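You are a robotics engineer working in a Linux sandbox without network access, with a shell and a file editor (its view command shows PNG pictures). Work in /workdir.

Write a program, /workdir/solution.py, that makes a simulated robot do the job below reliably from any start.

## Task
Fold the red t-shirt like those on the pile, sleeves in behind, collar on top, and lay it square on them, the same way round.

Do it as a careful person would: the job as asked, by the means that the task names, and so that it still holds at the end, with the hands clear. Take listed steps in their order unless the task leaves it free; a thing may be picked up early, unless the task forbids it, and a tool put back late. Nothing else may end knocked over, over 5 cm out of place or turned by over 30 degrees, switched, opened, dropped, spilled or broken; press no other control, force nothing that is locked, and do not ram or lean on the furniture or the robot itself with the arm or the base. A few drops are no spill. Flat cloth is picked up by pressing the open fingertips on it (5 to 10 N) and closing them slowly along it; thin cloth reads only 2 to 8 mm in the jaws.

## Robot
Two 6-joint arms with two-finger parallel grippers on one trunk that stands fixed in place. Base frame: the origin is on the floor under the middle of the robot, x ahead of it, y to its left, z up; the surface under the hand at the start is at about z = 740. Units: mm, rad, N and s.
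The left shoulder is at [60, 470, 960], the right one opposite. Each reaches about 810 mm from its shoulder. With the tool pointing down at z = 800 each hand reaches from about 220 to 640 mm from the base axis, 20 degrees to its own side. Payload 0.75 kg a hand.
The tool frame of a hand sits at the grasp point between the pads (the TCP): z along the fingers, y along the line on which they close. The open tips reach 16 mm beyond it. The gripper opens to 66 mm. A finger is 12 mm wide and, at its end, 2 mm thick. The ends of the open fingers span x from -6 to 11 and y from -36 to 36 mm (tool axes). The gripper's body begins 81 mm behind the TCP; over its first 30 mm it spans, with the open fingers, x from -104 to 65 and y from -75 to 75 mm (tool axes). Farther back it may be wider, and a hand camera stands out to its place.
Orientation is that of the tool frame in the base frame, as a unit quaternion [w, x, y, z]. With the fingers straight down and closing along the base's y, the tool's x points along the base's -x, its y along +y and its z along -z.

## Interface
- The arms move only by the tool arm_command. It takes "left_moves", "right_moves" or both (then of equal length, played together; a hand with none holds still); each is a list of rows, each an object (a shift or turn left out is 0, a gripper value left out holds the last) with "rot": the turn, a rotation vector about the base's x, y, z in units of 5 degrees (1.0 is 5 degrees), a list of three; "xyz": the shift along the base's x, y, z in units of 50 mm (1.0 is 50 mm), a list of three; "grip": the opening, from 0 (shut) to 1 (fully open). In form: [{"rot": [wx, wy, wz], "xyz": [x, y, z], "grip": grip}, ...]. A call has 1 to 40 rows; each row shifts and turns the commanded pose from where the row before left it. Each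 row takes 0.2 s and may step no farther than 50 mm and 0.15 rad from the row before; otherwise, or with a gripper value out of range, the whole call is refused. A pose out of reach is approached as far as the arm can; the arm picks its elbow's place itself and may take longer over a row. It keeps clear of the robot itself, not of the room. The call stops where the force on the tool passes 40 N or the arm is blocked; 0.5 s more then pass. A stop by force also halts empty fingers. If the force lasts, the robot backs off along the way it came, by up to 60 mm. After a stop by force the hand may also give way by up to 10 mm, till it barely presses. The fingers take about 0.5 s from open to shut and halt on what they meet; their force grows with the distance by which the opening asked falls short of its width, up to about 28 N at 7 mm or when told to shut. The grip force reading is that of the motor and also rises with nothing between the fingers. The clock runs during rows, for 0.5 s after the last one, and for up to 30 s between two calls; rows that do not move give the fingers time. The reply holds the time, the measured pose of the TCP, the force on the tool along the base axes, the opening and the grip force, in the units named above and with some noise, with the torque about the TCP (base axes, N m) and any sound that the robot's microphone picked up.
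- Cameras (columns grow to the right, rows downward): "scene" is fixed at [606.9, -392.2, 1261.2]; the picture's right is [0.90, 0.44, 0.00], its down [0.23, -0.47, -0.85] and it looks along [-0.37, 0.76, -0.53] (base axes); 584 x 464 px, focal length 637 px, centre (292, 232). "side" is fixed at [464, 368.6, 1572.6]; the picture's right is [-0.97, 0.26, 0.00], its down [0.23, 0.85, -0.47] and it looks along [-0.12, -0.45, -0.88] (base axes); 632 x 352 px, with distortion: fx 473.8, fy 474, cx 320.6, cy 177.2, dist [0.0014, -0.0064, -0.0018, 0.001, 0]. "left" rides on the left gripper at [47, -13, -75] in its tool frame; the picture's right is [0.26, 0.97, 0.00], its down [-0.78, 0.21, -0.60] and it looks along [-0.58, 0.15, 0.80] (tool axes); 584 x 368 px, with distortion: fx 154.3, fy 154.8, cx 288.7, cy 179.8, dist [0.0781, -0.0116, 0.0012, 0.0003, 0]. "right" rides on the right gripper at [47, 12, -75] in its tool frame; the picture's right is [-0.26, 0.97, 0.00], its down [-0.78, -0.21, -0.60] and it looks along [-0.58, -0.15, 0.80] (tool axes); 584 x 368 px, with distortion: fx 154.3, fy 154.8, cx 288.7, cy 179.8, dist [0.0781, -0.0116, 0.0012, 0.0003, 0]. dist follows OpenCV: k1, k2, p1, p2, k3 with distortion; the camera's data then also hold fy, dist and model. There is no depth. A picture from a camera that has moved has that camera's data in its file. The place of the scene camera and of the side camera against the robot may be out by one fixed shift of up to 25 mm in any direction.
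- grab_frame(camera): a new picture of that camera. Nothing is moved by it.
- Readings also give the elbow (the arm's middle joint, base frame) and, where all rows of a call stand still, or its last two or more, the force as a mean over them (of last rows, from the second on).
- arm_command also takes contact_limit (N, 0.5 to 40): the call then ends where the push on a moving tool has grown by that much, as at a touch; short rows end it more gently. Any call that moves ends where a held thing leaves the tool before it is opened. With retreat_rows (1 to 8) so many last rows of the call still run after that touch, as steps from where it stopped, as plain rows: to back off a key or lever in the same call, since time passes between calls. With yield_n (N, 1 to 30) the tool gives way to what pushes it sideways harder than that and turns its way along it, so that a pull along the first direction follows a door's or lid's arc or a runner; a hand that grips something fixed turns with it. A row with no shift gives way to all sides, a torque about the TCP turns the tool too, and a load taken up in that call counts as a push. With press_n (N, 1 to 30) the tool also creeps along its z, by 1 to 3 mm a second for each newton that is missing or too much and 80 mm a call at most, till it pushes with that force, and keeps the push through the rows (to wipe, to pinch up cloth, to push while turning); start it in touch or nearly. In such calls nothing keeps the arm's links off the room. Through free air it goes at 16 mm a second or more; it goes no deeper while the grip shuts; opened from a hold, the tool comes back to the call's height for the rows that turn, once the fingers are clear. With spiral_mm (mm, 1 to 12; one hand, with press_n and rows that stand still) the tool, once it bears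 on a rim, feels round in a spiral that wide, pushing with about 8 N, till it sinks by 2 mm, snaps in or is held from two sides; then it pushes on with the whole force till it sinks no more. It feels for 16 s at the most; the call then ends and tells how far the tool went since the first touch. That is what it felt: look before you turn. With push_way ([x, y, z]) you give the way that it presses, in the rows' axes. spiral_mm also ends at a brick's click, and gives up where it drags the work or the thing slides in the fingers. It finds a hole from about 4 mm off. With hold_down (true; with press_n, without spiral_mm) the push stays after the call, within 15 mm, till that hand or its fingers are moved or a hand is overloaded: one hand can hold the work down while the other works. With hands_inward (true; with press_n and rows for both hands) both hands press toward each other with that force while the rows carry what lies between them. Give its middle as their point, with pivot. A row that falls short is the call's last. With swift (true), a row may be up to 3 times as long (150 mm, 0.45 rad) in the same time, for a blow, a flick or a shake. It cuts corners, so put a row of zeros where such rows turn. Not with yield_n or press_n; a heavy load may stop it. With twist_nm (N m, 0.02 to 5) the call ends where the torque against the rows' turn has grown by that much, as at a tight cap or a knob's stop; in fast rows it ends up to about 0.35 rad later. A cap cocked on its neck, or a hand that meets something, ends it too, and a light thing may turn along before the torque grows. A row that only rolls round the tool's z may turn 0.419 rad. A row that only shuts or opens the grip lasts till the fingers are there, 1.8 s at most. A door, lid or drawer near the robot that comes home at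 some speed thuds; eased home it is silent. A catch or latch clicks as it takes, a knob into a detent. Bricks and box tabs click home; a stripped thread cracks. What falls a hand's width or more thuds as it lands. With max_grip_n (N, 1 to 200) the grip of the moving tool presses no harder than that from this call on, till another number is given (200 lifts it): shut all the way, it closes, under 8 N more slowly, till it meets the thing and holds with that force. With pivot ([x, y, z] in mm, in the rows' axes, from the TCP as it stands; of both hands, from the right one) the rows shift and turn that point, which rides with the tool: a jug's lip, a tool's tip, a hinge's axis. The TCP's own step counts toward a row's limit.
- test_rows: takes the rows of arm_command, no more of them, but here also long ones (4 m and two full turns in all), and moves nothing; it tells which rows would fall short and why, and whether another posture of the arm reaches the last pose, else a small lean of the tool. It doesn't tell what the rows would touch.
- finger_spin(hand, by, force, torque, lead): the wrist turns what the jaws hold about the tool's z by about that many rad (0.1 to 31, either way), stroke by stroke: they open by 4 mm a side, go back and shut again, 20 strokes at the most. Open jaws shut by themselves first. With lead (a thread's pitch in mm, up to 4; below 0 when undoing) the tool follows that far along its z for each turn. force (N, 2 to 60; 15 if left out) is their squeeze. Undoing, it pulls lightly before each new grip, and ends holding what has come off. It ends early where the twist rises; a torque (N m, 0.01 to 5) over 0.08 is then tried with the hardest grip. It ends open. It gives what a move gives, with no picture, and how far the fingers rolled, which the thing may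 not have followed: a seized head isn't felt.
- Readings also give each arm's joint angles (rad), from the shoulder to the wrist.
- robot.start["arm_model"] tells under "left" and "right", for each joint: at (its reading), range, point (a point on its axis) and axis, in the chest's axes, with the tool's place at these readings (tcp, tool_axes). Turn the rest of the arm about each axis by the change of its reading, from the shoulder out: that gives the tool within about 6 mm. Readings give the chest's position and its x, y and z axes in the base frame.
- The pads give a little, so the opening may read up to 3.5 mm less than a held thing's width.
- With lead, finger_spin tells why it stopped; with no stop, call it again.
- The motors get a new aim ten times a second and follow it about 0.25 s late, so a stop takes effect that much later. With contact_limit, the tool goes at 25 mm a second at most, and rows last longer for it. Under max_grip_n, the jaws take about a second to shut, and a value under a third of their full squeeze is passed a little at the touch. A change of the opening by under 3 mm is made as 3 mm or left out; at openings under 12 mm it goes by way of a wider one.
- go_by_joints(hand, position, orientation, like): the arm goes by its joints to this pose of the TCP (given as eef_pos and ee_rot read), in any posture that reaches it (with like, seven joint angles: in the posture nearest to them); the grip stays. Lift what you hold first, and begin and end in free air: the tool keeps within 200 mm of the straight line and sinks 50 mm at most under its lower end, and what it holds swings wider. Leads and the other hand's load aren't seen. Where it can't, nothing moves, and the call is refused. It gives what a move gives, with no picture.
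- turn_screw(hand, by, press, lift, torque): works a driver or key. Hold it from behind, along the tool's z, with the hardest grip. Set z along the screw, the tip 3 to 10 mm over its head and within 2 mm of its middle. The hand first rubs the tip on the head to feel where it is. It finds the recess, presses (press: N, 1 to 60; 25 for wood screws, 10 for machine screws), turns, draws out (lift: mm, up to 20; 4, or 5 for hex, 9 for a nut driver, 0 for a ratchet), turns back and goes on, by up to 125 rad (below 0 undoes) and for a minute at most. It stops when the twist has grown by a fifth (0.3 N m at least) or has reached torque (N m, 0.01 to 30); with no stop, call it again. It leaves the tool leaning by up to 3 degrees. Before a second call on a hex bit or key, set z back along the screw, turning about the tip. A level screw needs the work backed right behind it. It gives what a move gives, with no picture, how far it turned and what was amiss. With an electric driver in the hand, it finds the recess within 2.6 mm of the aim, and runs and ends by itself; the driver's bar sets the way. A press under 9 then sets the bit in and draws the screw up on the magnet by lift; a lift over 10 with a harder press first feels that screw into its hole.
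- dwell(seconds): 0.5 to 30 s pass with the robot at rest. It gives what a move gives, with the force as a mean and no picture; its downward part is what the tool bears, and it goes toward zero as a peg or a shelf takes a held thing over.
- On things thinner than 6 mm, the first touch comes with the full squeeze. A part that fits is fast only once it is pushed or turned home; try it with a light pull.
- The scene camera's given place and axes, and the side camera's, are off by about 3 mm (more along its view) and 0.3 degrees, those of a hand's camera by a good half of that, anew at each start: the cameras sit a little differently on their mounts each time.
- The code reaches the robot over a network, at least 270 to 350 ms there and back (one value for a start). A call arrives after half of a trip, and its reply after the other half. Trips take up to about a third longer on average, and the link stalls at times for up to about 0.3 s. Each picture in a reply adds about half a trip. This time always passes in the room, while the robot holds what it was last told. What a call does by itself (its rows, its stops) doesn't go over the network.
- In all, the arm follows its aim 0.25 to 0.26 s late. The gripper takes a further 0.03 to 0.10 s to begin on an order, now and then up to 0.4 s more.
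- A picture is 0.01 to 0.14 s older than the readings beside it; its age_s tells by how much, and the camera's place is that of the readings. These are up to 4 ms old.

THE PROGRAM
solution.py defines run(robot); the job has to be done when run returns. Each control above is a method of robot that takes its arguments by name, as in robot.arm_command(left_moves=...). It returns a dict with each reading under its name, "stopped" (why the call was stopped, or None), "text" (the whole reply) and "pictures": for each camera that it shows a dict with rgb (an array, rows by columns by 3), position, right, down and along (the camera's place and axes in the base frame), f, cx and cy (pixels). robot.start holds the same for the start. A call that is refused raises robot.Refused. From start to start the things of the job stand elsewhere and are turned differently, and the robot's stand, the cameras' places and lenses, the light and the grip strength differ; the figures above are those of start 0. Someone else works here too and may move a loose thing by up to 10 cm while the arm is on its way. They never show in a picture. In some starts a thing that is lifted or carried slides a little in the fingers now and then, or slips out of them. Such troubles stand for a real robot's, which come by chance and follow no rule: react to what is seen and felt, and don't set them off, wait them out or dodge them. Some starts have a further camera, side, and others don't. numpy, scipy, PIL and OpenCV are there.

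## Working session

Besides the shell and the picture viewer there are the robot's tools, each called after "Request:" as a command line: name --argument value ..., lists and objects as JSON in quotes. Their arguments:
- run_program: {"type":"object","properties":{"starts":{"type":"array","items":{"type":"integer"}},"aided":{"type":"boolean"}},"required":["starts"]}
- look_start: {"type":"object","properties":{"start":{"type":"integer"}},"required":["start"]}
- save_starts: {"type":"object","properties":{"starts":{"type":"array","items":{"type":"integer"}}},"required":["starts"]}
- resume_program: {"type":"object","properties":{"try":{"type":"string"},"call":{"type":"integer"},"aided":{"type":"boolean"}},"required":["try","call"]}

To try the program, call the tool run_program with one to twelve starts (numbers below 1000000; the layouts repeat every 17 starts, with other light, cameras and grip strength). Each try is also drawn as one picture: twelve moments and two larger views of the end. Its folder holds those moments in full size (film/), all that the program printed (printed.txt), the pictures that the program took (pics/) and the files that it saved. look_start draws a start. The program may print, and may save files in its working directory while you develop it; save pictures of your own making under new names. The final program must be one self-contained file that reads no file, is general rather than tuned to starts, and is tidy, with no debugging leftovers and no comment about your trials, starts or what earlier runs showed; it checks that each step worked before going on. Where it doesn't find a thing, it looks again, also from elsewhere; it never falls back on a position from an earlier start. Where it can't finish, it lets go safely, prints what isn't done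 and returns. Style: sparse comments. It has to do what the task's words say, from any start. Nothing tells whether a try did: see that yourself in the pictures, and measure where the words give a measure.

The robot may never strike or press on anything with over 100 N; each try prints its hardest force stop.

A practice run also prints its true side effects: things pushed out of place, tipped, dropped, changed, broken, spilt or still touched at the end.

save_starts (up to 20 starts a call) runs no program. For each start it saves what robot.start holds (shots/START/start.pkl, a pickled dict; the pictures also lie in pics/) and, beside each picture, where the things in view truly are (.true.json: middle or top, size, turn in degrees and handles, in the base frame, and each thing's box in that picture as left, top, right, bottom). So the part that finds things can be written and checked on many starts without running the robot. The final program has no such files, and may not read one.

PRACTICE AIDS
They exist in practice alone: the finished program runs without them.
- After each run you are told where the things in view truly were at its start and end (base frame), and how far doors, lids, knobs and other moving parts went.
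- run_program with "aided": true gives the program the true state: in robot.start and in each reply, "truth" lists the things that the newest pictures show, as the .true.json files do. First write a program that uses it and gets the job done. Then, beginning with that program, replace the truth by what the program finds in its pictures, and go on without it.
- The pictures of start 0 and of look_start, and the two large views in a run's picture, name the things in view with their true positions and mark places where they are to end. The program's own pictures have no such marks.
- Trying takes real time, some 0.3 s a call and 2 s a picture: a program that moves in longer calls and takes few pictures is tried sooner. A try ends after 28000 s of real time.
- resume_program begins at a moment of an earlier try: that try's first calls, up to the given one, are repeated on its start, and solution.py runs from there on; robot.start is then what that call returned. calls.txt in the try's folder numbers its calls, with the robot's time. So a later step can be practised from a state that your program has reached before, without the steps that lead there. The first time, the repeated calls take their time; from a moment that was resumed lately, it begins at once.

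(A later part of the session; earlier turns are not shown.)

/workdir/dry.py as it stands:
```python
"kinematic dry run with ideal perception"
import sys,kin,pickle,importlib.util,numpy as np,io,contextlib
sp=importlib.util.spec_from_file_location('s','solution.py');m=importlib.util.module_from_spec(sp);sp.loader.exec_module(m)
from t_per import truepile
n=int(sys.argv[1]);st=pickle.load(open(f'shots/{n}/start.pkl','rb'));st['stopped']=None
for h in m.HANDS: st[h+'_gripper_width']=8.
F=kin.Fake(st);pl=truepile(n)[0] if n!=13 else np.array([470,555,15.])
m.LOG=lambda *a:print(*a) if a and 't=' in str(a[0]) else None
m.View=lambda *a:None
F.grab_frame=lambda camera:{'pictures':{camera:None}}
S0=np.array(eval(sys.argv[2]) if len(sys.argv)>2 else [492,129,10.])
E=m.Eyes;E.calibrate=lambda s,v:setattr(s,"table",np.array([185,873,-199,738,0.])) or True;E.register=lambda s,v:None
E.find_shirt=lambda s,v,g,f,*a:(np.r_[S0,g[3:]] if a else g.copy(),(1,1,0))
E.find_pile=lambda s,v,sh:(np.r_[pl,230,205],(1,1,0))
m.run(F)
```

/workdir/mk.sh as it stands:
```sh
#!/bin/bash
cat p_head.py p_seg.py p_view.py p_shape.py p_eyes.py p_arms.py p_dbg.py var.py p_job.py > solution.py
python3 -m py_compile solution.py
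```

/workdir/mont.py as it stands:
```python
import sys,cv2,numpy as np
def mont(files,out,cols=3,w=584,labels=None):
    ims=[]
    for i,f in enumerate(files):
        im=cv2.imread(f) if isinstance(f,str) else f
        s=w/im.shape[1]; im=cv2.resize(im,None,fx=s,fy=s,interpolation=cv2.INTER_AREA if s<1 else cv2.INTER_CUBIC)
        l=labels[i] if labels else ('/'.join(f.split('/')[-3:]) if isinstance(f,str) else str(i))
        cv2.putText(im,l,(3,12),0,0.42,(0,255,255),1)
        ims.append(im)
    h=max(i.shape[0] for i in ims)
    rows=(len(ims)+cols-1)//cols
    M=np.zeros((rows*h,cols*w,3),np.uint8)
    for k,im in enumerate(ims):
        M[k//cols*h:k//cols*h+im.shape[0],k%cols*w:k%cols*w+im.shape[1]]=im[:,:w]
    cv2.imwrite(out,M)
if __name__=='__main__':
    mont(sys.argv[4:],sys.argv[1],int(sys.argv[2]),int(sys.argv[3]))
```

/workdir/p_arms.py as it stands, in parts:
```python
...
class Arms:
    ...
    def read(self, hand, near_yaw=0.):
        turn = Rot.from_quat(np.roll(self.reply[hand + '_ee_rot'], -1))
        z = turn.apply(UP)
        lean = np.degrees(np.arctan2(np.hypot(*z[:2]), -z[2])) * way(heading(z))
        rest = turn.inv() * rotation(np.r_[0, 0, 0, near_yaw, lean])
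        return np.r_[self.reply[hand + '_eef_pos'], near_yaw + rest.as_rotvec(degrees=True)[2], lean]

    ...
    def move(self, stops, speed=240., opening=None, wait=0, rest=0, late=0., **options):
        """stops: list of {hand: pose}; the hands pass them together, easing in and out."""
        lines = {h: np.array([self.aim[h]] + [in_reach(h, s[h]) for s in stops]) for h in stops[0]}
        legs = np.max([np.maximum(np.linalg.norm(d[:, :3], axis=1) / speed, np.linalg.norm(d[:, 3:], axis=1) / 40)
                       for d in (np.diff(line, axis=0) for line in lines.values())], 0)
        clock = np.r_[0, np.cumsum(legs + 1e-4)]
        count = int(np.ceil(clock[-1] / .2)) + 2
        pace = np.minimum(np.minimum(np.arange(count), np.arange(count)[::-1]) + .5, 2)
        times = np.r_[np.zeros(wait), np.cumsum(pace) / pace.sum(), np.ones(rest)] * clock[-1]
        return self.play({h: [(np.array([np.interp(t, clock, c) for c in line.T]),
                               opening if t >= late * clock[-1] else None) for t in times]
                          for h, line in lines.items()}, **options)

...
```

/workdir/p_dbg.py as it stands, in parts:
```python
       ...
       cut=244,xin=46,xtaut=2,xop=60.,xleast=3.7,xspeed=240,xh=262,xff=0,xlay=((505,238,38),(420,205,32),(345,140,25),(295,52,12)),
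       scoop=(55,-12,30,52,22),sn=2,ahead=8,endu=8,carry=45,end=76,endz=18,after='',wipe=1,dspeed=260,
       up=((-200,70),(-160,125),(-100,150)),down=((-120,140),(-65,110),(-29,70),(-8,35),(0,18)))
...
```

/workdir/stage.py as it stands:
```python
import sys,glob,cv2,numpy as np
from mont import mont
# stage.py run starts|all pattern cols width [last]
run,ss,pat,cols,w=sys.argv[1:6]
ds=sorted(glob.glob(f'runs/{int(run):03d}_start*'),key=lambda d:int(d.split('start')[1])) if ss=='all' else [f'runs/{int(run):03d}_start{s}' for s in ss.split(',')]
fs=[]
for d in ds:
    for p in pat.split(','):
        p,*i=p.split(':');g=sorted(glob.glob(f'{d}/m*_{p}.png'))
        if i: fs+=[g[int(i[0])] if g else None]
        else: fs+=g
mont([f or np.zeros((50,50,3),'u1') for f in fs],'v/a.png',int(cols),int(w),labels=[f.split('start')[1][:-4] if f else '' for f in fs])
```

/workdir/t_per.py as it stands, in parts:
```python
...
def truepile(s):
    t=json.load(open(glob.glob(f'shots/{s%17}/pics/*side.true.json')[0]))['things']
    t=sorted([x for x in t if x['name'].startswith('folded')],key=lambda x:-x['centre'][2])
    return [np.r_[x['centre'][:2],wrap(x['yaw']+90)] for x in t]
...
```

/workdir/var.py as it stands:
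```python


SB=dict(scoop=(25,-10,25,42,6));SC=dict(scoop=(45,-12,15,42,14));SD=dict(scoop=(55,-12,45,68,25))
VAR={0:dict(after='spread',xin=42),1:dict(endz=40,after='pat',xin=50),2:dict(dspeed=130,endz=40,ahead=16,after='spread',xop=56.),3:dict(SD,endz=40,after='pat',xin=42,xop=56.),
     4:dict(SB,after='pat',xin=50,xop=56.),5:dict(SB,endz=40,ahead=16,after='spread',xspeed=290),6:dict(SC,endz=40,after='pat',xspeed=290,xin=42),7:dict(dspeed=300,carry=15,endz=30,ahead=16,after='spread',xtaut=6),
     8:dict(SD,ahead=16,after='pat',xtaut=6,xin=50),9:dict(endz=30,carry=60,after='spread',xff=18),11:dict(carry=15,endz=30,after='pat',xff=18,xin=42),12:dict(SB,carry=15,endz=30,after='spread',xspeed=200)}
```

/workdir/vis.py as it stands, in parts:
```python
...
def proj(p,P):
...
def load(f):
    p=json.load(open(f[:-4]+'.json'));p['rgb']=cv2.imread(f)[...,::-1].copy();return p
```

```bash
cd /workdir && python3 - <<'E'
s=open('p_arms.py').read()
s=s.replace("        clock = np.r_[0, np.cumsum(legs + 1e-4)]\n","        clock = np.r_[0, np.cumsum(legs + 1e-4)]\n        if speed > 248: options['swift'] = True\n")
open('p_arms.py','w').write(s)
E
sed -i 's/dspeed=260/dspeed=245/' p_dbg.py; sed -i 's/dspeed=300/dspeed=340/; s/xspeed=290/xspeed=310/g' var.py; ./mk.sh;  for s in 5 6 7; do echo -n "s$s "; python3 dry.py $s 2>&1 | grep -E '!!!!|Error|error' | cut -c1-60 | tr '\n' ' '; echo; done
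```

```text
s5    [left] rows 9 ikerr 0.0 dq 0.13 clear 6 reach 494 q4 -0.0    [left] rows 8 ikerr 0.0 dq 0.06 clear -9 reach 486 q4 -0.    [left] rows 20 ikerr 0.0 dq 0.14 clear -3 reach 555 q4 -0 
s6    [left] rows 8 ikerr 0.0 dq 0.08 clear 1 reach 385 q4 -0.1    [left] rows 20 ikerr 0.0 dq 0.13 clear 9 reach 479 q4 -0. 
s7 
```

Request:
run_program --starts '[0,1,2,3,4,5,6,7,8,9,11,12]' --aided true

```text
start 0: the program ran to its end; ended at 203 s after 91 calls; force stops 0; side effects: none; picture: runs/012_start0/film.png
truly, at the start (base frame, mm): red t-shirt middle [514.0, 132.0, 742.0], its own corners (two of the hem, then the upper outer ends) [[226.0, 266.0, 742.0], [290.0, -93.0, 743.0], [687.0, -117.0, 743.0], [591.0, 424.0, 743.0]], the middle of its top edge [735.0, 170.0, 742.0], 100% lying open; folded red t-shirt middle [463.0, 547.0, 771.0], turned -72.0 degrees; folded red t-shirt middle [473.0, 560.0, 750.0], turned -74.0 degrees
truly, at the end (base frame, mm): red t-shirt middle [472.0, 554.0, 793.0], its own corners (two of the hem, then the upper outer ends) [[527.0, 641.0, 783.0], [606.0, 499.0, 785.0], [550.0, 551.0, 795.0], [523.0, 548.0, 787.0]], the middle of its top edge [583.0, 582.0, 775.0], 30% lying open; folded red t-shirt middle [463.0, 547.0, 771.0], turned -72.0 degrees; folded red t-shirt middle [473.0, 560.0, 750.0], turned -74.0 degrees

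start 1: the program ran to its end; ended at 195 s after 99 calls; force stops 0; side effects: none; picture: runs/012_start1/film.png
truly, at the start (base frame, mm): red t-shirt middle [514.0, 132.0, 742.0], its own corners (two of the hem, then the upper outer ends) [[226.0, 266.0, 742.0], [290.0, -93.0, 743.0], [687.0, -117.0, 743.0], [591.0, 424.0, 743.0]], the middle of its top edge [735.0, 170.0, 742.0], 100% lying open; folded red t-shirt middle [402.0, 564.0, 771.0], turned -78.0 degrees; folded red t-shirt middle [413.0, 577.0, 750.0], turned -81.0 degrees
truly, at the end (base frame, mm): red t-shirt middle [408.0, 558.0, 794.0], its own corners (two of the hem, then the upper outer ends) [[477.0, 685.0, 791.0], [521.0, 549.0, 786.0], [460.0, 610.0, 787.0], [451.0, 571.0, 786.0]], the middle of its top edge [517.0, 589.0, 782.0], 28% lying open; folded red t-shirt middle [402.0, 564.0, 771.0], turned -78.0 degrees; folded red t-shirt middle [413.0, 577.0, 750.0], turned -81.0 degrees

start 2: the program ran to its end; ended at 198 s after 94 calls; force stops 0; side effects: none; picture: runs/012_start2/film.png
truly, at the start (base frame, mm): red t-shirt middle [514.0, 132.0, 742.0], its own corners (two of the hem, then the upper outer ends) [[226.0, 266.0, 742.0], [290.0, -93.0, 743.0], [687.0, -117.0, 743.0], [591.0, 424.0, 743.0]], the middle of its top edge [735.0, 170.0, 742.0], 100% lying open; folded red t-shirt middle [375.0, 581.0, 771.0], turned -83.0 degrees; folded red t-shirt middle [387.0, 590.0, 750.0], turned -86.0 degrees
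truly, at the end (base frame, mm): red t-shirt middle [385.0, 590.0, 795.0], its own corners (two of the hem, then the upper outer ends) [[470.0, 663.0, 793.0], [502.0, 517.0, 781.0], [452.0, 635.0, 788.0], [428.0, 583.0, 787.0]], the middle of its top edge [498.0, 618.0, 770.0], 29% lying open; folded red t-shirt middle [374.0, 582.0, 771.0], turned -83.0 degrees; folded red t-shirt middle [387.0, 590.0, 750.0], turned -86.0 degrees

start 3: the program ran to its end; ended at 204 s after 95 calls; force stops 0; side effects: none; picture: runs/012_start3/film.png
truly, at the start (base frame, mm): red t-shirt middle [514.0, 132.0, 742.0], its own corners (two of the hem, then the upper outer ends) [[226.0, 266.0, 742.0], [290.0, -93.0, 743.0], [687.0, -117.0, 743.0], [591.0, 424.0, 743.0]], the middle of its top edge [735.0, 170.0, 742.0], 100% lying open; folded red t-shirt middle [411.0, 574.0, 771.0], turned -89.0 degrees; folded red t-shirt middle [420.0, 577.0, 750.0], turned -92.0 degrees
truly, at the end (base frame, mm): red t-shirt middle [408.0, 600.0, 793.0], its own corners (two of the hem, then the upper outer ends) [[520.0, 686.0, 777.0], [515.0, 540.0, 788.0], [463.0, 657.0, 793.0], [454.0, 580.0, 787.0]], the middle of its top edge [531.0, 586.0, 781.0], 27% lying open; folded red t-shirt middle [411.0, 574.0, 771.0], turned -89.0 degrees; folded red t-shirt middle [420.0, 577.0, 750.0], turned -92.0 degrees

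start 4: the program ran to its end; ended at 185 s after 95 calls; force stops 0; side effects: none; picture: runs/012_start4/film.png
truly, at the start (base frame, mm): red t-shirt middle [514.0, 132.0, 742.0], its own corners (two of the hem, then the upper outer ends) [[226.0, 266.0, 742.0], [290.0, -93.0, 743.0], [687.0, -116.0, 743.0], [591.0, 424.0, 743.0]], the middle of its top edge [734.0, 171.0, 742.0], 100% lying open; folded red t-shirt middle [417.0, 566.0, 771.0], turned -93.0 degrees; folded red t-shirt middle [426.0, 566.0, 750.0], turned -96.0 degrees
truly, at the end (base frame, mm): red t-shirt middle [424.0, 587.0, 794.0], its own corners (two of the hem, then the upper outer ends) [[521.0, 640.0, 783.0], [505.0, 416.0, 747.0], [472.0, 639.0, 796.0], [460.0, 557.0, 786.0]], the middle of its top edge [535.0, 597.0, 788.0], 30% lying open; folded red t-shirt middle [417.0, 566.0, 771.0], turned -93.0 degrees

start 5: the program ran to its end; ended at 202 s after 91 calls; force stops 0; side effects: none; picture: runs/012_start5/film.png
truly, at the start (base frame, mm): red t-shirt middle [514.0, 132.0, 742.0], its own corners (two of the hem, then the upper outer ends) [[226.0, 266.0, 742.0], [290.0, -93.0, 743.0], [687.0, -117.0, 743.0], [591.0, 424.0, 743.0]], the middle of its top edge [735.0, 170.0, 742.0], 100% lying open; folded red t-shirt middle [503.0, 555.0, 771.0], turned -70.0 degrees; folded red t-shirt middle [511.0, 567.0, 750.0], turned -72.0 degrees
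truly, at the end (base frame, mm): red t-shirt middle [494.0, 583.0, 796.0], its own corners (two of the hem, then the upper outer ends) [[583.0, 665.0, 793.0], [627.0, 540.0, 790.0], [508.0, 652.0, 798.0], [547.0, 575.0, 786.0]], the middle of its top edge [590.0, 642.0, 785.0], 27% lying open; folded red t-shirt middle [503.0, 555.0, 771.0], turned -70.0 degrees

start 6: the program ran to its end; ended at 184 s after 92 calls; force stops 0; side effects: none; picture: runs/012_start6/film.png
truly, at the start (base frame, mm): red t-shirt middle [514.0, 132.0, 742.0], its own corners (two of the hem, then the upper outer ends) [[226.0, 266.0, 742.0], [290.0, -93.0, 743.0], [687.0, -117.0, 743.0], [591.0, 424.0, 743.0]], the middle of its top edge [735.0, 170.0, 742.0], 100% lying open; folded red t-shirt middle [401.0, 537.0, 771.0], turned -71.0 degrees; folded red t-shirt middle [410.0, 549.0, 750.0], turned -74.0 degrees
truly, at the end (base frame, mm): red t-shirt middle [400.0, 545.0, 796.0], its own corners (two of the hem, then the upper outer ends) [[473.0, 613.0, 783.0], [527.0, 500.0, 786.0], [430.0, 605.0, 797.0], [430.0, 570.0, 787.0]], the middle of its top edge [501.0, 596.0, 789.0], 26% lying open; folded red t-shirt middle [401.0, 537.0, 771.0], turned -71.0 degrees; folded red t-shirt middle [410.0, 549.0, 750.0], turned -74.0 degrees

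start 7: the program ran to its end; ended at 199 s after 94 calls; force stops 0; side effects: none; picture: runs/012_start7/film.png
truly, at the start (base frame, mm): red t-shirt middle [514.0, 132.0, 742.0], its own corners (two of the hem, then the upper outer ends) [[226.0, 266.0, 742.0], [290.0, -93.0, 743.0], [687.0, -117.0, 743.0], [591.0, 424.0, 743.0]], the middle of its top edge [735.0, 170.0, 742.0], 100% lying open; folded red t-shirt middle [450.0, 574.0, 771.0], turned -92.0 degrees; folded red t-shirt middle [459.0, 576.0, 750.0], turned -94.0 degrees
truly, at the end (base frame, mm): red t-shirt middle [457.0, 581.0, 794.0], its own corners (two of the hem, then the upper outer ends) [[556.0, 660.0, 783.0], [582.0, 499.0, 772.0], [499.0, 613.0, 794.0], [496.0, 581.0, 786.0]], the middle of its top edge [568.0, 583.0, 791.0], 27% lying open; folded red t-shirt middle [450.0, 575.0, 771.0], turned -92.0 degrees; folded red t-shirt middle [459.0, 576.0, 750.0], turned -94.0 degrees

start 8: the program crashed; ended at 133 s after 54 calls; force stops 0; side effects: shop tee is still touched; picture: runs/012_start8/film.png
truly, at the start (base frame, mm): red t-shirt middle [514.0, 132.0, 742.0], its own corners (two of the hem, then the upper outer ends) [[226.0, 266.0, 742.0], [290.0, -93.0, 743.0], [687.0, -117.0, 743.0], [591.0, 424.0, 743.0]], the middle of its top edge [735.0, 170.0, 742.0], 100% lying open; folded red t-shirt middle [398.0, 556.0, 771.0], turned -89.0 degrees
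truly, at the end (base frame, mm): red t-shirt middle [483.0, 56.0, 748.0], its own corners (two of the hem, then the upper outer ends) [[260.0, 112.0, 742.0], [258.0, 33.0, 741.0], [598.0, 95.0, 745.0], [579.0, -2.0, 741.0]], the middle of its top edge [680.0, 44.0, 742.0], 44% lying open
Traceback (most recent call last):
  File "solution.py", line 800, in run
    job.work()
    ~~~~~~~~^^
  File "solution.py", line 792, in work
    self.fold_across()
    ~~~~~~~~~~~~~~~~^^
  File "solution.py", line 689, in fold_across
    self.pinch(hands(middle, PRESS, s[2], 0, 0), T['xop'], T['xleast'])
    ~~~~~~~~~~^^^^^^^^^^^^^^^^^^^^^^^^^^^^^^^^^^^^^^^^^^^^^^^^^^^^^^^^^
  File "solution.py", line 633, in pinch
    if arms.play({h: [(arms.aim[h], w) for w in closing] for h in hands},
       ~~~~~~~~~^^^^^^^^^^^^^^^^^^^^^^^^^^^^^^^^^^^^^^^^^^^^^^^^^^^^^^^^^
  File "solution.py", line 420, in play
    self.reply = self.robot.arm_command(**moves, **options)
                 ~~~~~~~~~~~~~~~~~~~~~~^^^^^^^^^^^^^^^^^^^^
Refused: the controller broke the call off; the robot may have moved

start 9: the program ran to its end; ended at 200 s after 91 calls; force stops 0; side effects: none; picture: runs/012_start9/film.png
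truly, at the start (base frame, mm): red t-shirt middle [514.0, 132.0, 742.0], its own corners (two of the hem, then the upper outer ends) [[226.0, 266.0, 742.0], [290.0, -93.0, 743.0], [687.0, -117.0, 743.0], [591.0, 424.0, 743.0]], the middle of its top edge [735.0, 170.0, 742.0], 100% lying open; folded red t-shirt middle [388.0, 559.0, 771.0], turned -89.0 degrees; folded red t-shirt middle [397.0, 563.0, 750.0], turned -91.0 degrees
truly, at the end (base frame, mm): red t-shirt middle [389.0, 576.0, 796.0], its own corners (two of the hem, then the upper outer ends) [[489.0, 619.0, 785.0], [495.0, 460.0, 795.0], [408.0, 627.0, 794.0], [417.0, 537.0, 786.0]], the middle of its top edge [508.0, 578.0, 779.0], 27% lying open; folded red t-shirt middle [388.0, 559.0, 771.0], turned -89.0 degrees; folded red t-shirt middle [397.0, 563.0, 750.0], turned -91.0 degrees

start 11: the program ran to its end; ended at 207 s after 97 calls; force stops 0; side effects: none; picture: runs/012_start11/film.png
truly, at the start (base frame, mm): red t-shirt middle [514.0, 132.0, 742.0], its own corners (two of the hem, then the upper outer ends) [[226.0, 266.0, 742.0], [290.0, -93.0, 743.0], [687.0, -117.0, 743.0], [591.0, 424.0, 743.0]], the middle of its top edge [735.0, 170.0, 742.0], 100% lying open; folded red t-shirt middle [417.0, 552.0, 771.0], turned -80.0 degrees; folded red t-shirt middle [428.0, 565.0, 750.0], turned -83.0 degrees
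truly, at the end (base frame, mm): red t-shirt middle [422.0, 567.0, 793.0], its own corners (two of the hem, then the upper outer ends) [[511.0, 614.0, 783.0], [546.0, 483.0, 787.0], [480.0, 618.0, 805.0], [476.0, 542.0, 787.0]], the middle of its top edge [537.0, 576.0, 778.0], 28% lying open; folded red t-shirt middle [417.0, 553.0, 771.0], turned -80.0 degrees; folded red t-shirt middle [428.0, 565.0, 750.0], turned -83.0 degrees

start 12: the program ran to its end; ended at 207 s after 92 calls; force stops 0; side effects: none; picture: runs/012_start12/film.png
truly, at the start (base frame, mm): red t-shirt middle [514.0, 132.0, 742.0], its own corners (two of the hem, then the upper outer ends) [[226.0, 266.0, 742.0], [290.0, -93.0, 743.0], [687.0, -117.0, 743.0], [591.0, 424.0, 743.0]], the middle of its top edge [735.0, 170.0, 742.0], 100% lying open; folded red t-shirt middle [533.0, 557.0, 771.0], turned -81.0 degrees; folded red t-shirt middle [545.0, 569.0, 750.0], turned -84.0 degrees
truly, at the end (base frame, mm): red t-shirt middle [532.0, 588.0, 796.0], its own corners (two of the hem, then the upper outer ends) [[615.0, 628.0, 783.0], [650.0, 546.0, 784.0], [552.0, 651.0, 798.0], [581.0, 557.0, 793.0]], the middle of its top edge [637.0, 605.0, 783.0], 24% lying open; folded red t-shirt middle [533.0, 557.0, 771.0], turned -81.0 degrees
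```

```bash
cd /workdir && python3 stage.py 12 all f3:-1,end:0,end:-1 6 300 && python3 tr.py 12 | cut -c1-200 | sed 's/cams.*//; s/pile moved \[[-01. ]*\]//; s/look 3  \[[^]]*\]//' ; tail -4 runs/012_start8/log.txt | cut -c1-220; tail -3 runs/012_start8/calls.txt | cut -c1-250
```

```text
== 0 LAYOUT 0 {'after': 'spread', 'xin': 42} 
    sides [181. 226. 213. 219.] top 779.0 corners [[264, 125], [269, -56], [494, -77], [483, 136]]
   end sides [205. 211. 241. 191.] top 832.0  corners [[-80, 117], [-107, -86], [100, -128], [111, 112]] z [791. 797. 788. 790.] neck [127.  -9.]
   end sides [207. 218. 232. 202.] top 827.0  corners [[-90, 122], [-106, -84], [109, -116], [112, 115]] z [782. 799. 780. 793.] neck [125.  -4.]
== 1 LAYOUT 1 {'endz': 40, 'after': 'pat', 'xin': 50} 
      pinch        t=117.9 real=888 stopped in row 4 (right hand): the held thing left the tool; the commanded pose is now the measured one | l [462.3 108
    sides [235. 219. 208. 179.] top 779.0 corners [[267, -35], [498, -80], [507, 139], [299, 141]]
   end sides [186. 215. 235. 195.] top 835.0  corners [[-105, 69], [-93, -116], [121, -112], [84, 120]] z [792. 788. 793. 788.] neck [118.   1.]
   end sides [186. 216. 234. 199.] top 823.0  corners [[-108, 71], [-94, -115], [122, -110], [85, 121]] z [789. 788. 794. 786.] neck [118.   1.]
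== 2 LAYOUT 2 {'dspeed': 130, 'endz': 40, 'ahead': 16, 'after': 'spread', 'xop': 56.0} 
    sides [190. 232. 215. 224.] top 777.0 corners [[268, 138], [278, -52], [510, -59], [491, 155]]
   end sides [196. 228. 226. 174.] top 844.0  corners [[-72, 101], [-98, -94], [129, -103], [101, 122]] z [789. 798. 793. 784.] neck [130.  17.]
   end sides [194. 229. 227. 183.] top 833.0  corners [[-75, 100], [-98, -93], [131, -98], [105, 128]] z [781. 799. 797. 783.] neck [127.  21.]
== 3 LAYOUT 3 {'scoop': (55, -12, 45, 68, 25), 'endz': 40, 'after': 'pat', 'xin': 42, 'xop': 56.0} 
    sides [184. 231. 215. 222.] top 782.0 corners [[270, 130], [271, -54], [502, -66], [491, 149]]
   end sides [220. 206. 195. 188.] top 838.0  corners [[-112, -71], [106, -90], [106, 116], [-89, 116]] z [795. 794. 769. 786.] neck [120.  10.]
   end sides [222. 220. 189. 188.] top 833.0  corners [[-114, -71], [107, -89], [96, 130], [-92, 116]] z [794. 799. 775. 781.] neck [120.  10.]
== 4 LAYOUT 4 {'scoop': (25, -10, 25, 42, 6), 'after': 'pat', 'xin': 50, 'xop': 56.0} 
    sides [181. 221. 196. 211.] top 778.0 corners [[279, 135], [264, -45], [484, -62], [490, 134]]
   end sides [205. 267. 184. 200.] top 838.0  corners [[-91, -79], [103, -145], [103, 123], [-81, 121]] z [786. 756. 798. 794.] neck [116.  36.]
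   end sides [208. 269. 189. 197.] top 829.0  corners [[-93, -75], [103, -145], [105, 125], [-84, 122]] z [795. 755. 795. 786.] neck [116.  37.]
== 5 LAYOUT 5 {'scoop': (25, -10, 25, 42, 6), 'endz': 40, 'ahead': 16, 'after': 'spread', 'xspeed': 310} 
    sides [177. 228. 203. 211.] top 777.0 corners [[274, 129], [265, -48], [493, -54], [484, 149]]
   end sides [183. 208. 203. 183.] top 838.0  corners [[-57, 102], [-103, -75], [102, -113], [126, 89]] z [808. 815. 783. 786.] neck [110.  37.]
   end sides [189. 205. 219. 176.] top 832.0  corners [[-46, 125], [-103, -55], [94, -114], [129, 102]] z [801. 808. 778. 785.] neck [112.  52.]
== 6 LAYOUT 6 {'scoop': (45, -12, 15, 42, 14), 'endz': 40, 'after': 'pat', 'xspeed': 310, 'xin': 42} 
    sides [183. 229. 204. 219.] top 779.0 corners [[278, 131], [271, -52], [500, -61], [497, 143]]
   end sides [183. 186. 229. 184.] top 841.0  corners [[-84, 88], [-91, -95], [94, -118], [98, 111]] z [792. 794. 783. 794.] neck [114.  23.]
   end sides [183. 181. 235. 192.] top 828.0  corners [[-90, 90], [-90, -93], [89, -124], [102, 111]] z [801. 794. 775. 792.] neck [114.  23.]
== 7 LAYOUT 7 {'dspeed': 340, 'carry': 15, 'endz': 30, 'ahead': 16, 'after': 'spread', 'xtaut': 6} 
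    sides [207. 223. 224. 183.] top 778.0 corners [[265, -57], [471, -78], [491, 144], [268, 126]]
   end sides [219. 212. 186. 199.] top 833.0  corners [[-96, -93], [123, -107], [108, 105], [-78, 104]] z [798. 764. 819. 792.] neck [120.   9.]
   end sides [198. 221. 225. 181.] top 822.0  corners [[-82, 104], [-97, -93], [124, -108], [99, 116]] z [789. 797. 766. 812.] neck [118.  12.]
== 8 LAYOUT 8 {'scoop': (55, -12, 45, 68, 25), 'ahead': 16, 'after': 'pat', 'xtaut': 6, 'xin': 50} 
== 9 LAYOUT 9 {'endz': 30, 'carry': 60, 'after': 'spread', 'xff': 18} 
    sides [185. 225. 185. 215.] top 777.0 corners [[275, 123], [294, -61], [518, -44], [489, 139]]
   end sides [182. 183. 237. 186.] top 836.0  corners [[-90, 95], [-86, -88], [95, -120], [94, 117]] z [797. 793. 768. 795.] neck [119.  12.]
   end sides [176. 185. 237. 204.] top 826.0  corners [[-97, 98], [-88, -78], [92, -121], [106, 116]] z [790. 793. 772. 798.] neck [120.  17.]
== 11 LAYOUT 11 {'carry': 15, 'endz': 30, 'after': 'pat', 'xff': 18, 'xin': 42} 
    sides [183. 223. 218. 218.] top 777.0 corners [[261, 127], [278, -55], [501, -61], [477, 156]]
   end sides [188. 212. 232. 206.] top 827.0  corners [[-94, 121], [-107, -66], [98, -119], [111, 112]] z [788. 808. 785. 787.] neck [123.   1.]
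   end sides [188. 212. 231. 209.] top 821.0  corners [[-97, 121], [-107, -67], [98, -119], [112, 112]] z [783. 808. 785. 789.] neck [122.   2.]
== 12 LAYOUT 12 {'scoop': (25, -10, 25, 42, 6), 'carry': 15, 'endz': 30, 'after': 'spread', 'xspeed': 200} 
      pinch        t=121.2 real=1039 stopped in row 4 (left hand): the held thing left the tool; the commanded pose is now the measured one | l [478.4 108
    sides [185. 208. 202. 202.] top 774.0 corners [[290, 135], [289, -50], [497, -61], [492, 141]]
   end sides [185. 200. 196. 165.] top 844.0  corners [[-78, 103], [-90, -81], [109, -65], [85, 129]] z [793. 794. 785. 793.] neck [113.  24.]
   end sides [180. 199. 194. 175.] top 831.0  corners [[-83, 108], [-90, -72], [109, -61], [90, 133]] z [788. 798. 786. 784.] neck [110.  31.]
  TRUTH {'name': 'folded red t-shirt', 'centre': [398.0, 556.0, 771.0], 'yaw': -89.0}
  TRUTH {'name': 'folded red t-shirt', 'centre': [407.0, 560.0, 750.0], 'yaw': -91.0}
  pinch        t=117.6 real=971  | l [464.8 109.5 834.7] e[-2.7  5.8  9.7] Fz 2.0 w 60.1 0.0 | r [463.5  18.1 825.3] e[-3.4 -5.   0.3] Fz 2.1 w 60.5 0.1
  pinch        t=119.3 real=980  | l [465.9 107.1 764.2] e[-1.6  3.4 14.2] Fz 7.6 w 60.1 0.1 | r [466.6  21.6 761.7] e[-0.3 -1.5 11.7] Fz 7.3 w 60.5 0.2
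51 111.4 s grab_frame
52 117.6 s arm_command
53 119.3 s arm_command
```

View /workdir/v/a.png

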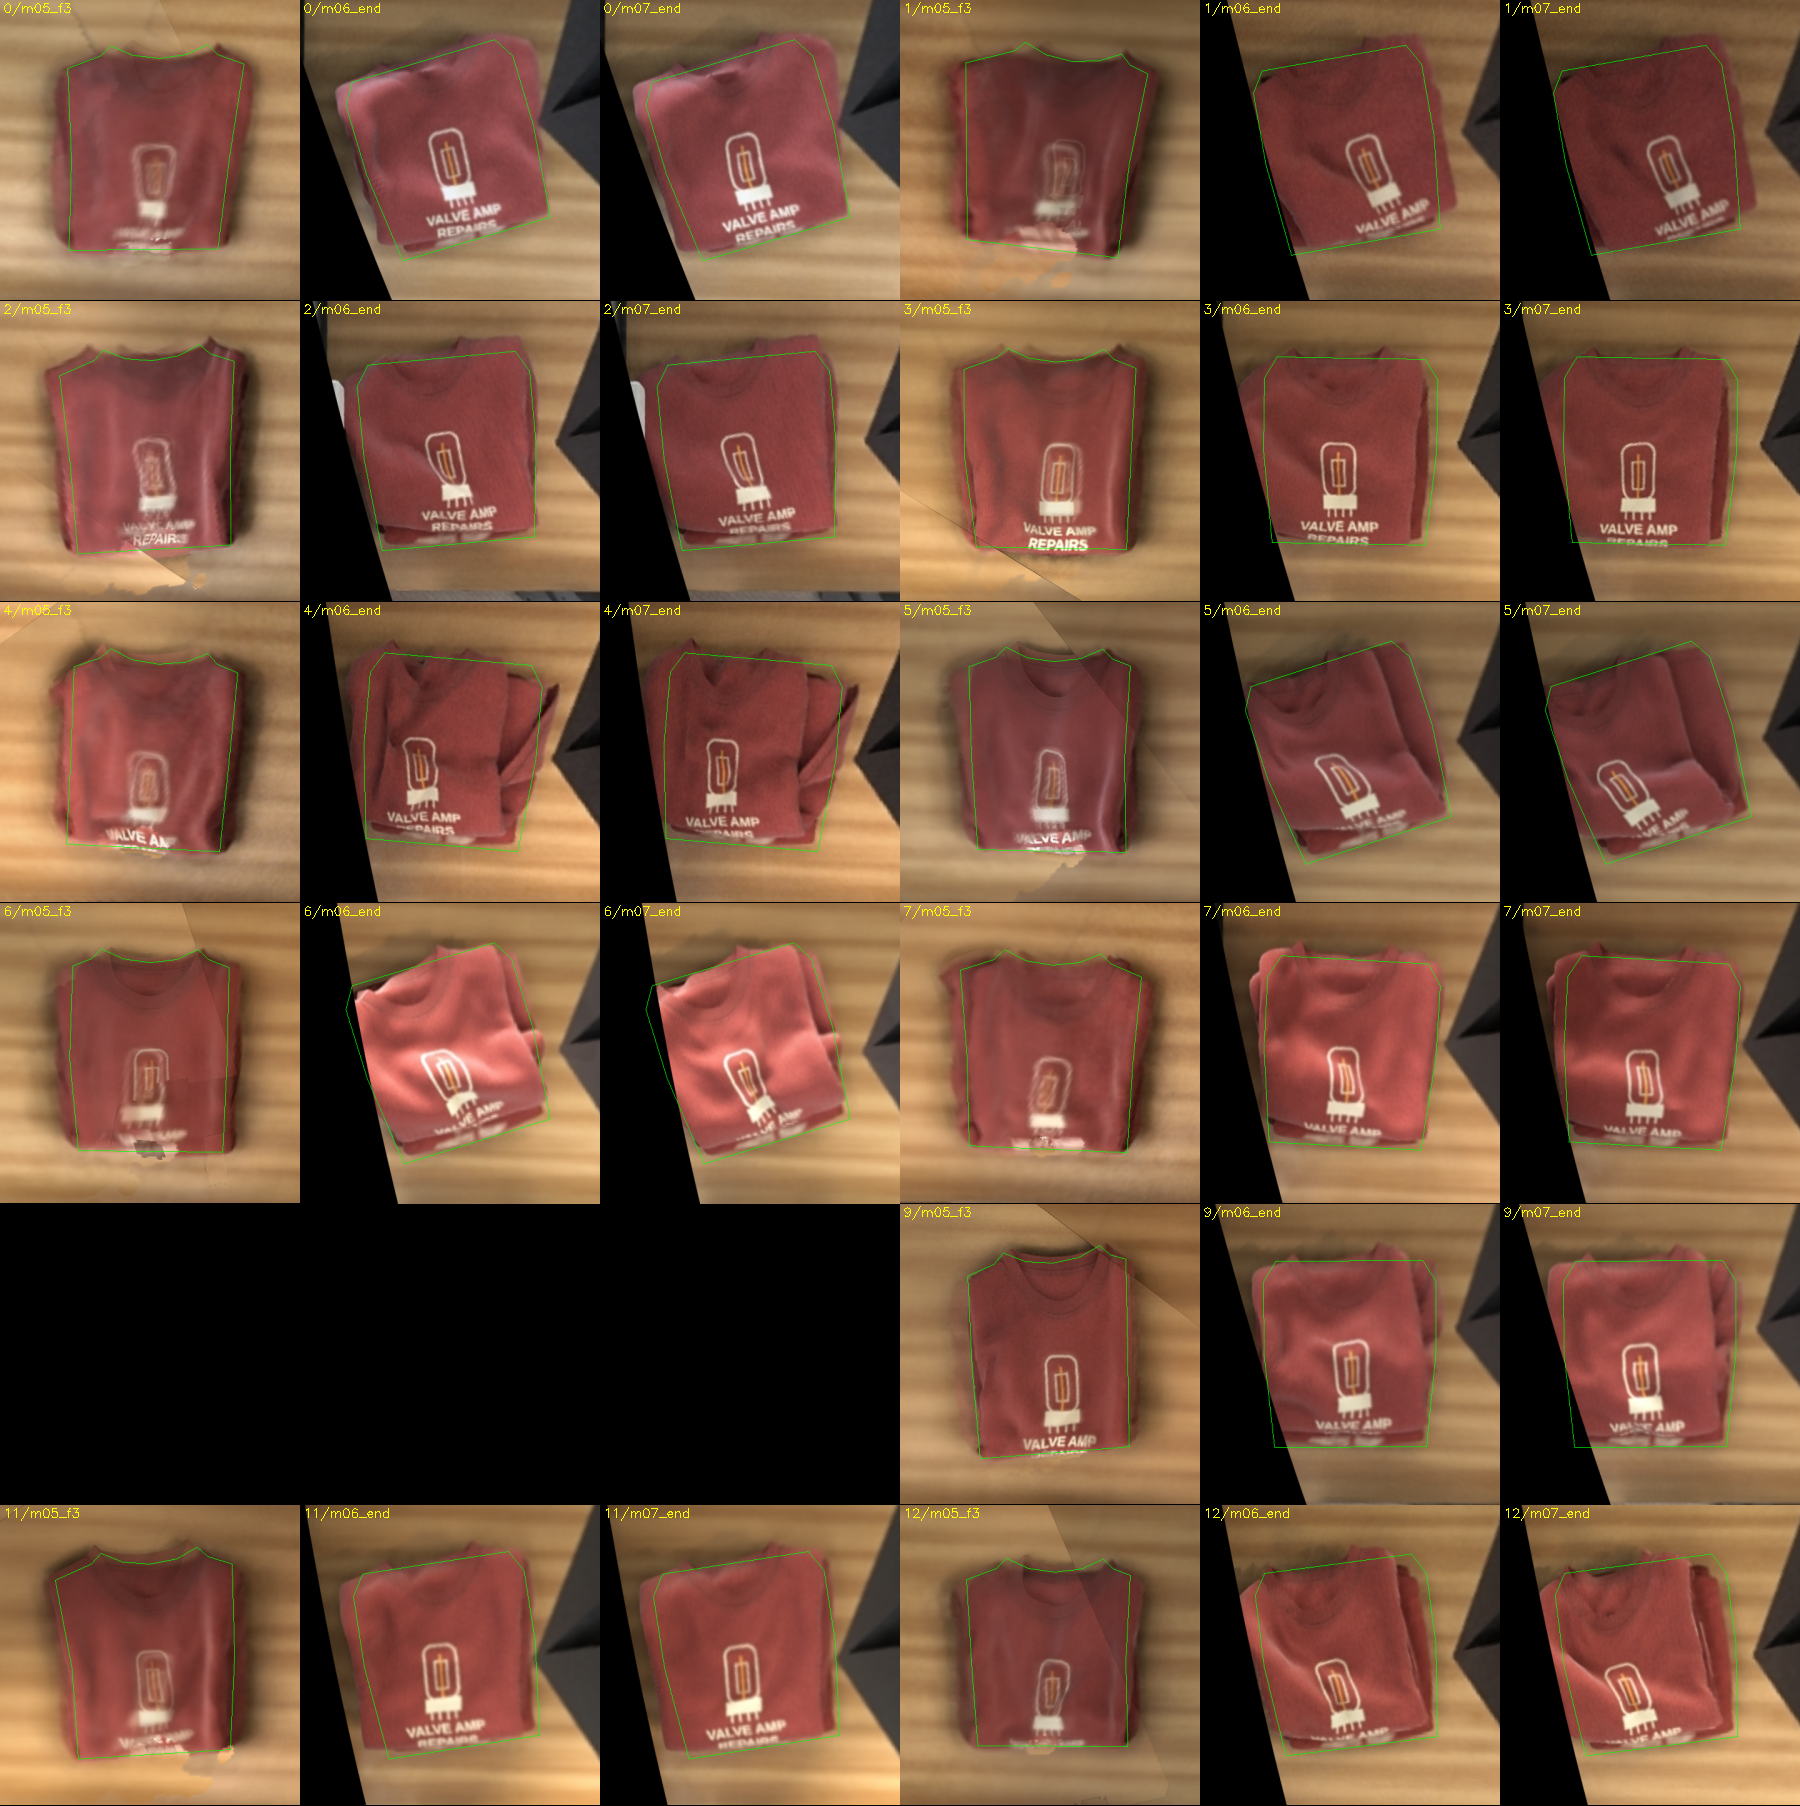

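```bash
cd /workdir && ls runs/012_start0/film/ && python3 - <<'E'
import glob,cv2,numpy as np,re,pickle
from vis import *
from mont import mont
from t_per import truepile
ims=[];lab=[];N=400
for s in (0,1,2,3,7,9,11):
    pl=truepile(s)[0]
    for cam,i in (('scene',-1),('side',-1),('left',-1)):
        g=sorted(glob.glob(f'runs/012_start{s}/pics/*_{cam}.png'))[i]
        p=load(g);C=np.array([pl[0],pl[1],790],float);u,v=proj(p,C);R=p['f']*175/np.linalg.norm(C-p['position'])
        if not(0<u<p['rgb'].shape[1] and 0<v<p['rgb'].shape[0]) or cam=='left': continue
        M=np.array([[2*R/N,0,u-R],[0,2*R/N,v-R]],float);ims.append(cv2.warpAffine(p['rgb'][...,::-1].copy(),M,(N,N),flags=cv2.INTER_CUBIC|cv2.WARP_INVERSE_MAP));lab.append(f'{s} '+g[-13:])
mont(ims,'v/a.png',4,N,lab)
E
```

```text
00_0s.png
01_10s.png
02_26s.png
03_39s.png
04_56s.png
05_84s.png
06_106s.png
07_129s.png
08_144s.png
09_167s.png
10_180s.png
11_203s.png
```

View /workdir/v/a.png

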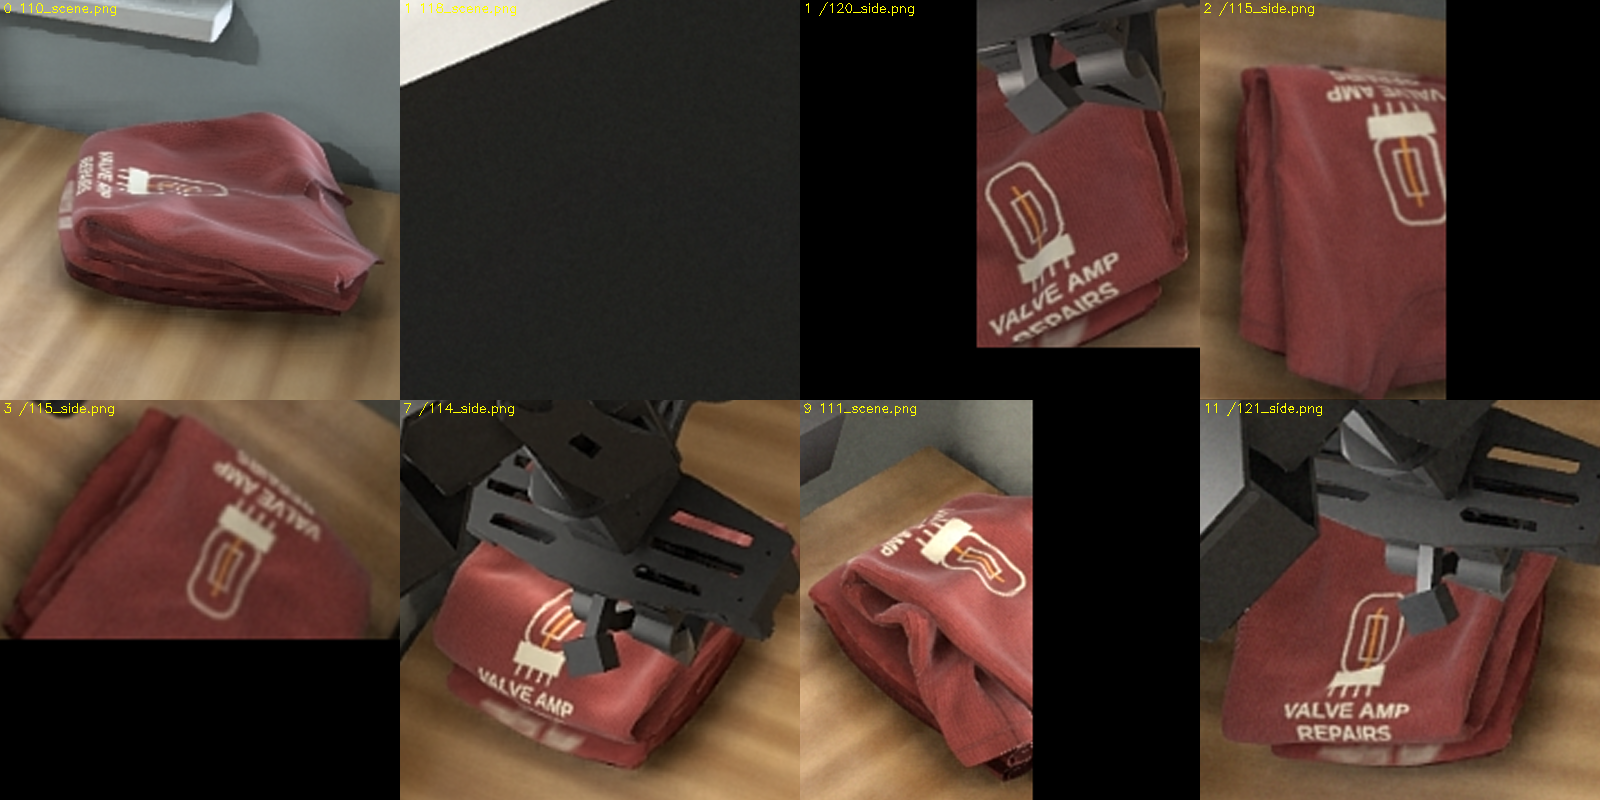

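```bash
cd /workdir && cat > wd.py <<'E'
import sys,glob,re,numpy as np
np.set_printoptions(suppress=True,precision=0,linewidth=200)
for run in sys.argv[1:]:
    R=[]
    for d in sorted(glob.glob(f'runs/{int(run):03d}_start*'),key=lambda d:int(d.split('start')[1])):
        S={}
        for l in open(d+'/log.txt'):
            m=re.match(r'SHIRT look (\d) \[([^]]*)\]',l)
            if m: S.setdefault(int(m[1]),[]).append(np.array(m[2].split(),float))
        if 3 not in S: continue
        r=np.r_[S[1][-1][4:7],S[2][0][4:7]+S[2][0][7:10],S[2][-1][4:7]+S[2][-1][7:10],S[3][-1][4:7]+S[3][-1][7:10],S[3][-1][3]];R.append(r)
        if '-v' in sys.argv[0:1]: print(r)
    print(run,'f1 left | f2 first | f2 slid | f3 | cut');print(np.mean(R,0));print(np.std(R,0))
E
python3 wd.py 10 11 12; python3 stage.py 12 0,1,2,3,7,9 f1:-1,f2:0,f2:-1 6 300
```

```text
10 f1 left | f2 first | f2 slid | f3 | cut
[ 99.  94.  89. 200. 191. 187. 203. 182. 185. 183. 195. 198. 240.]
[ 6.  4.  3.  7.  4.  6.  6.  9.  6. 14. 10. 21. 15.]
11 f1 left | f2 first | f2 slid | f3 | cut
[102.  97.  94. 203. 195. 194. 205. 190. 194. 187. 199. 213. 252.]
[10.  5.  4. 12.  6.  6. 15.  4.  6.  8.  6. 11.  6.]
12 f1 left | f2 first | f2 slid | f3 | cut
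[ 92.  91.  90. 195. 187. 185. 201. 184. 185. 181. 191. 204. 252.]
[ 7.  5.  5.  7.  4.  4.  9.  4.  5.  4.  5. 11.  6.]
```

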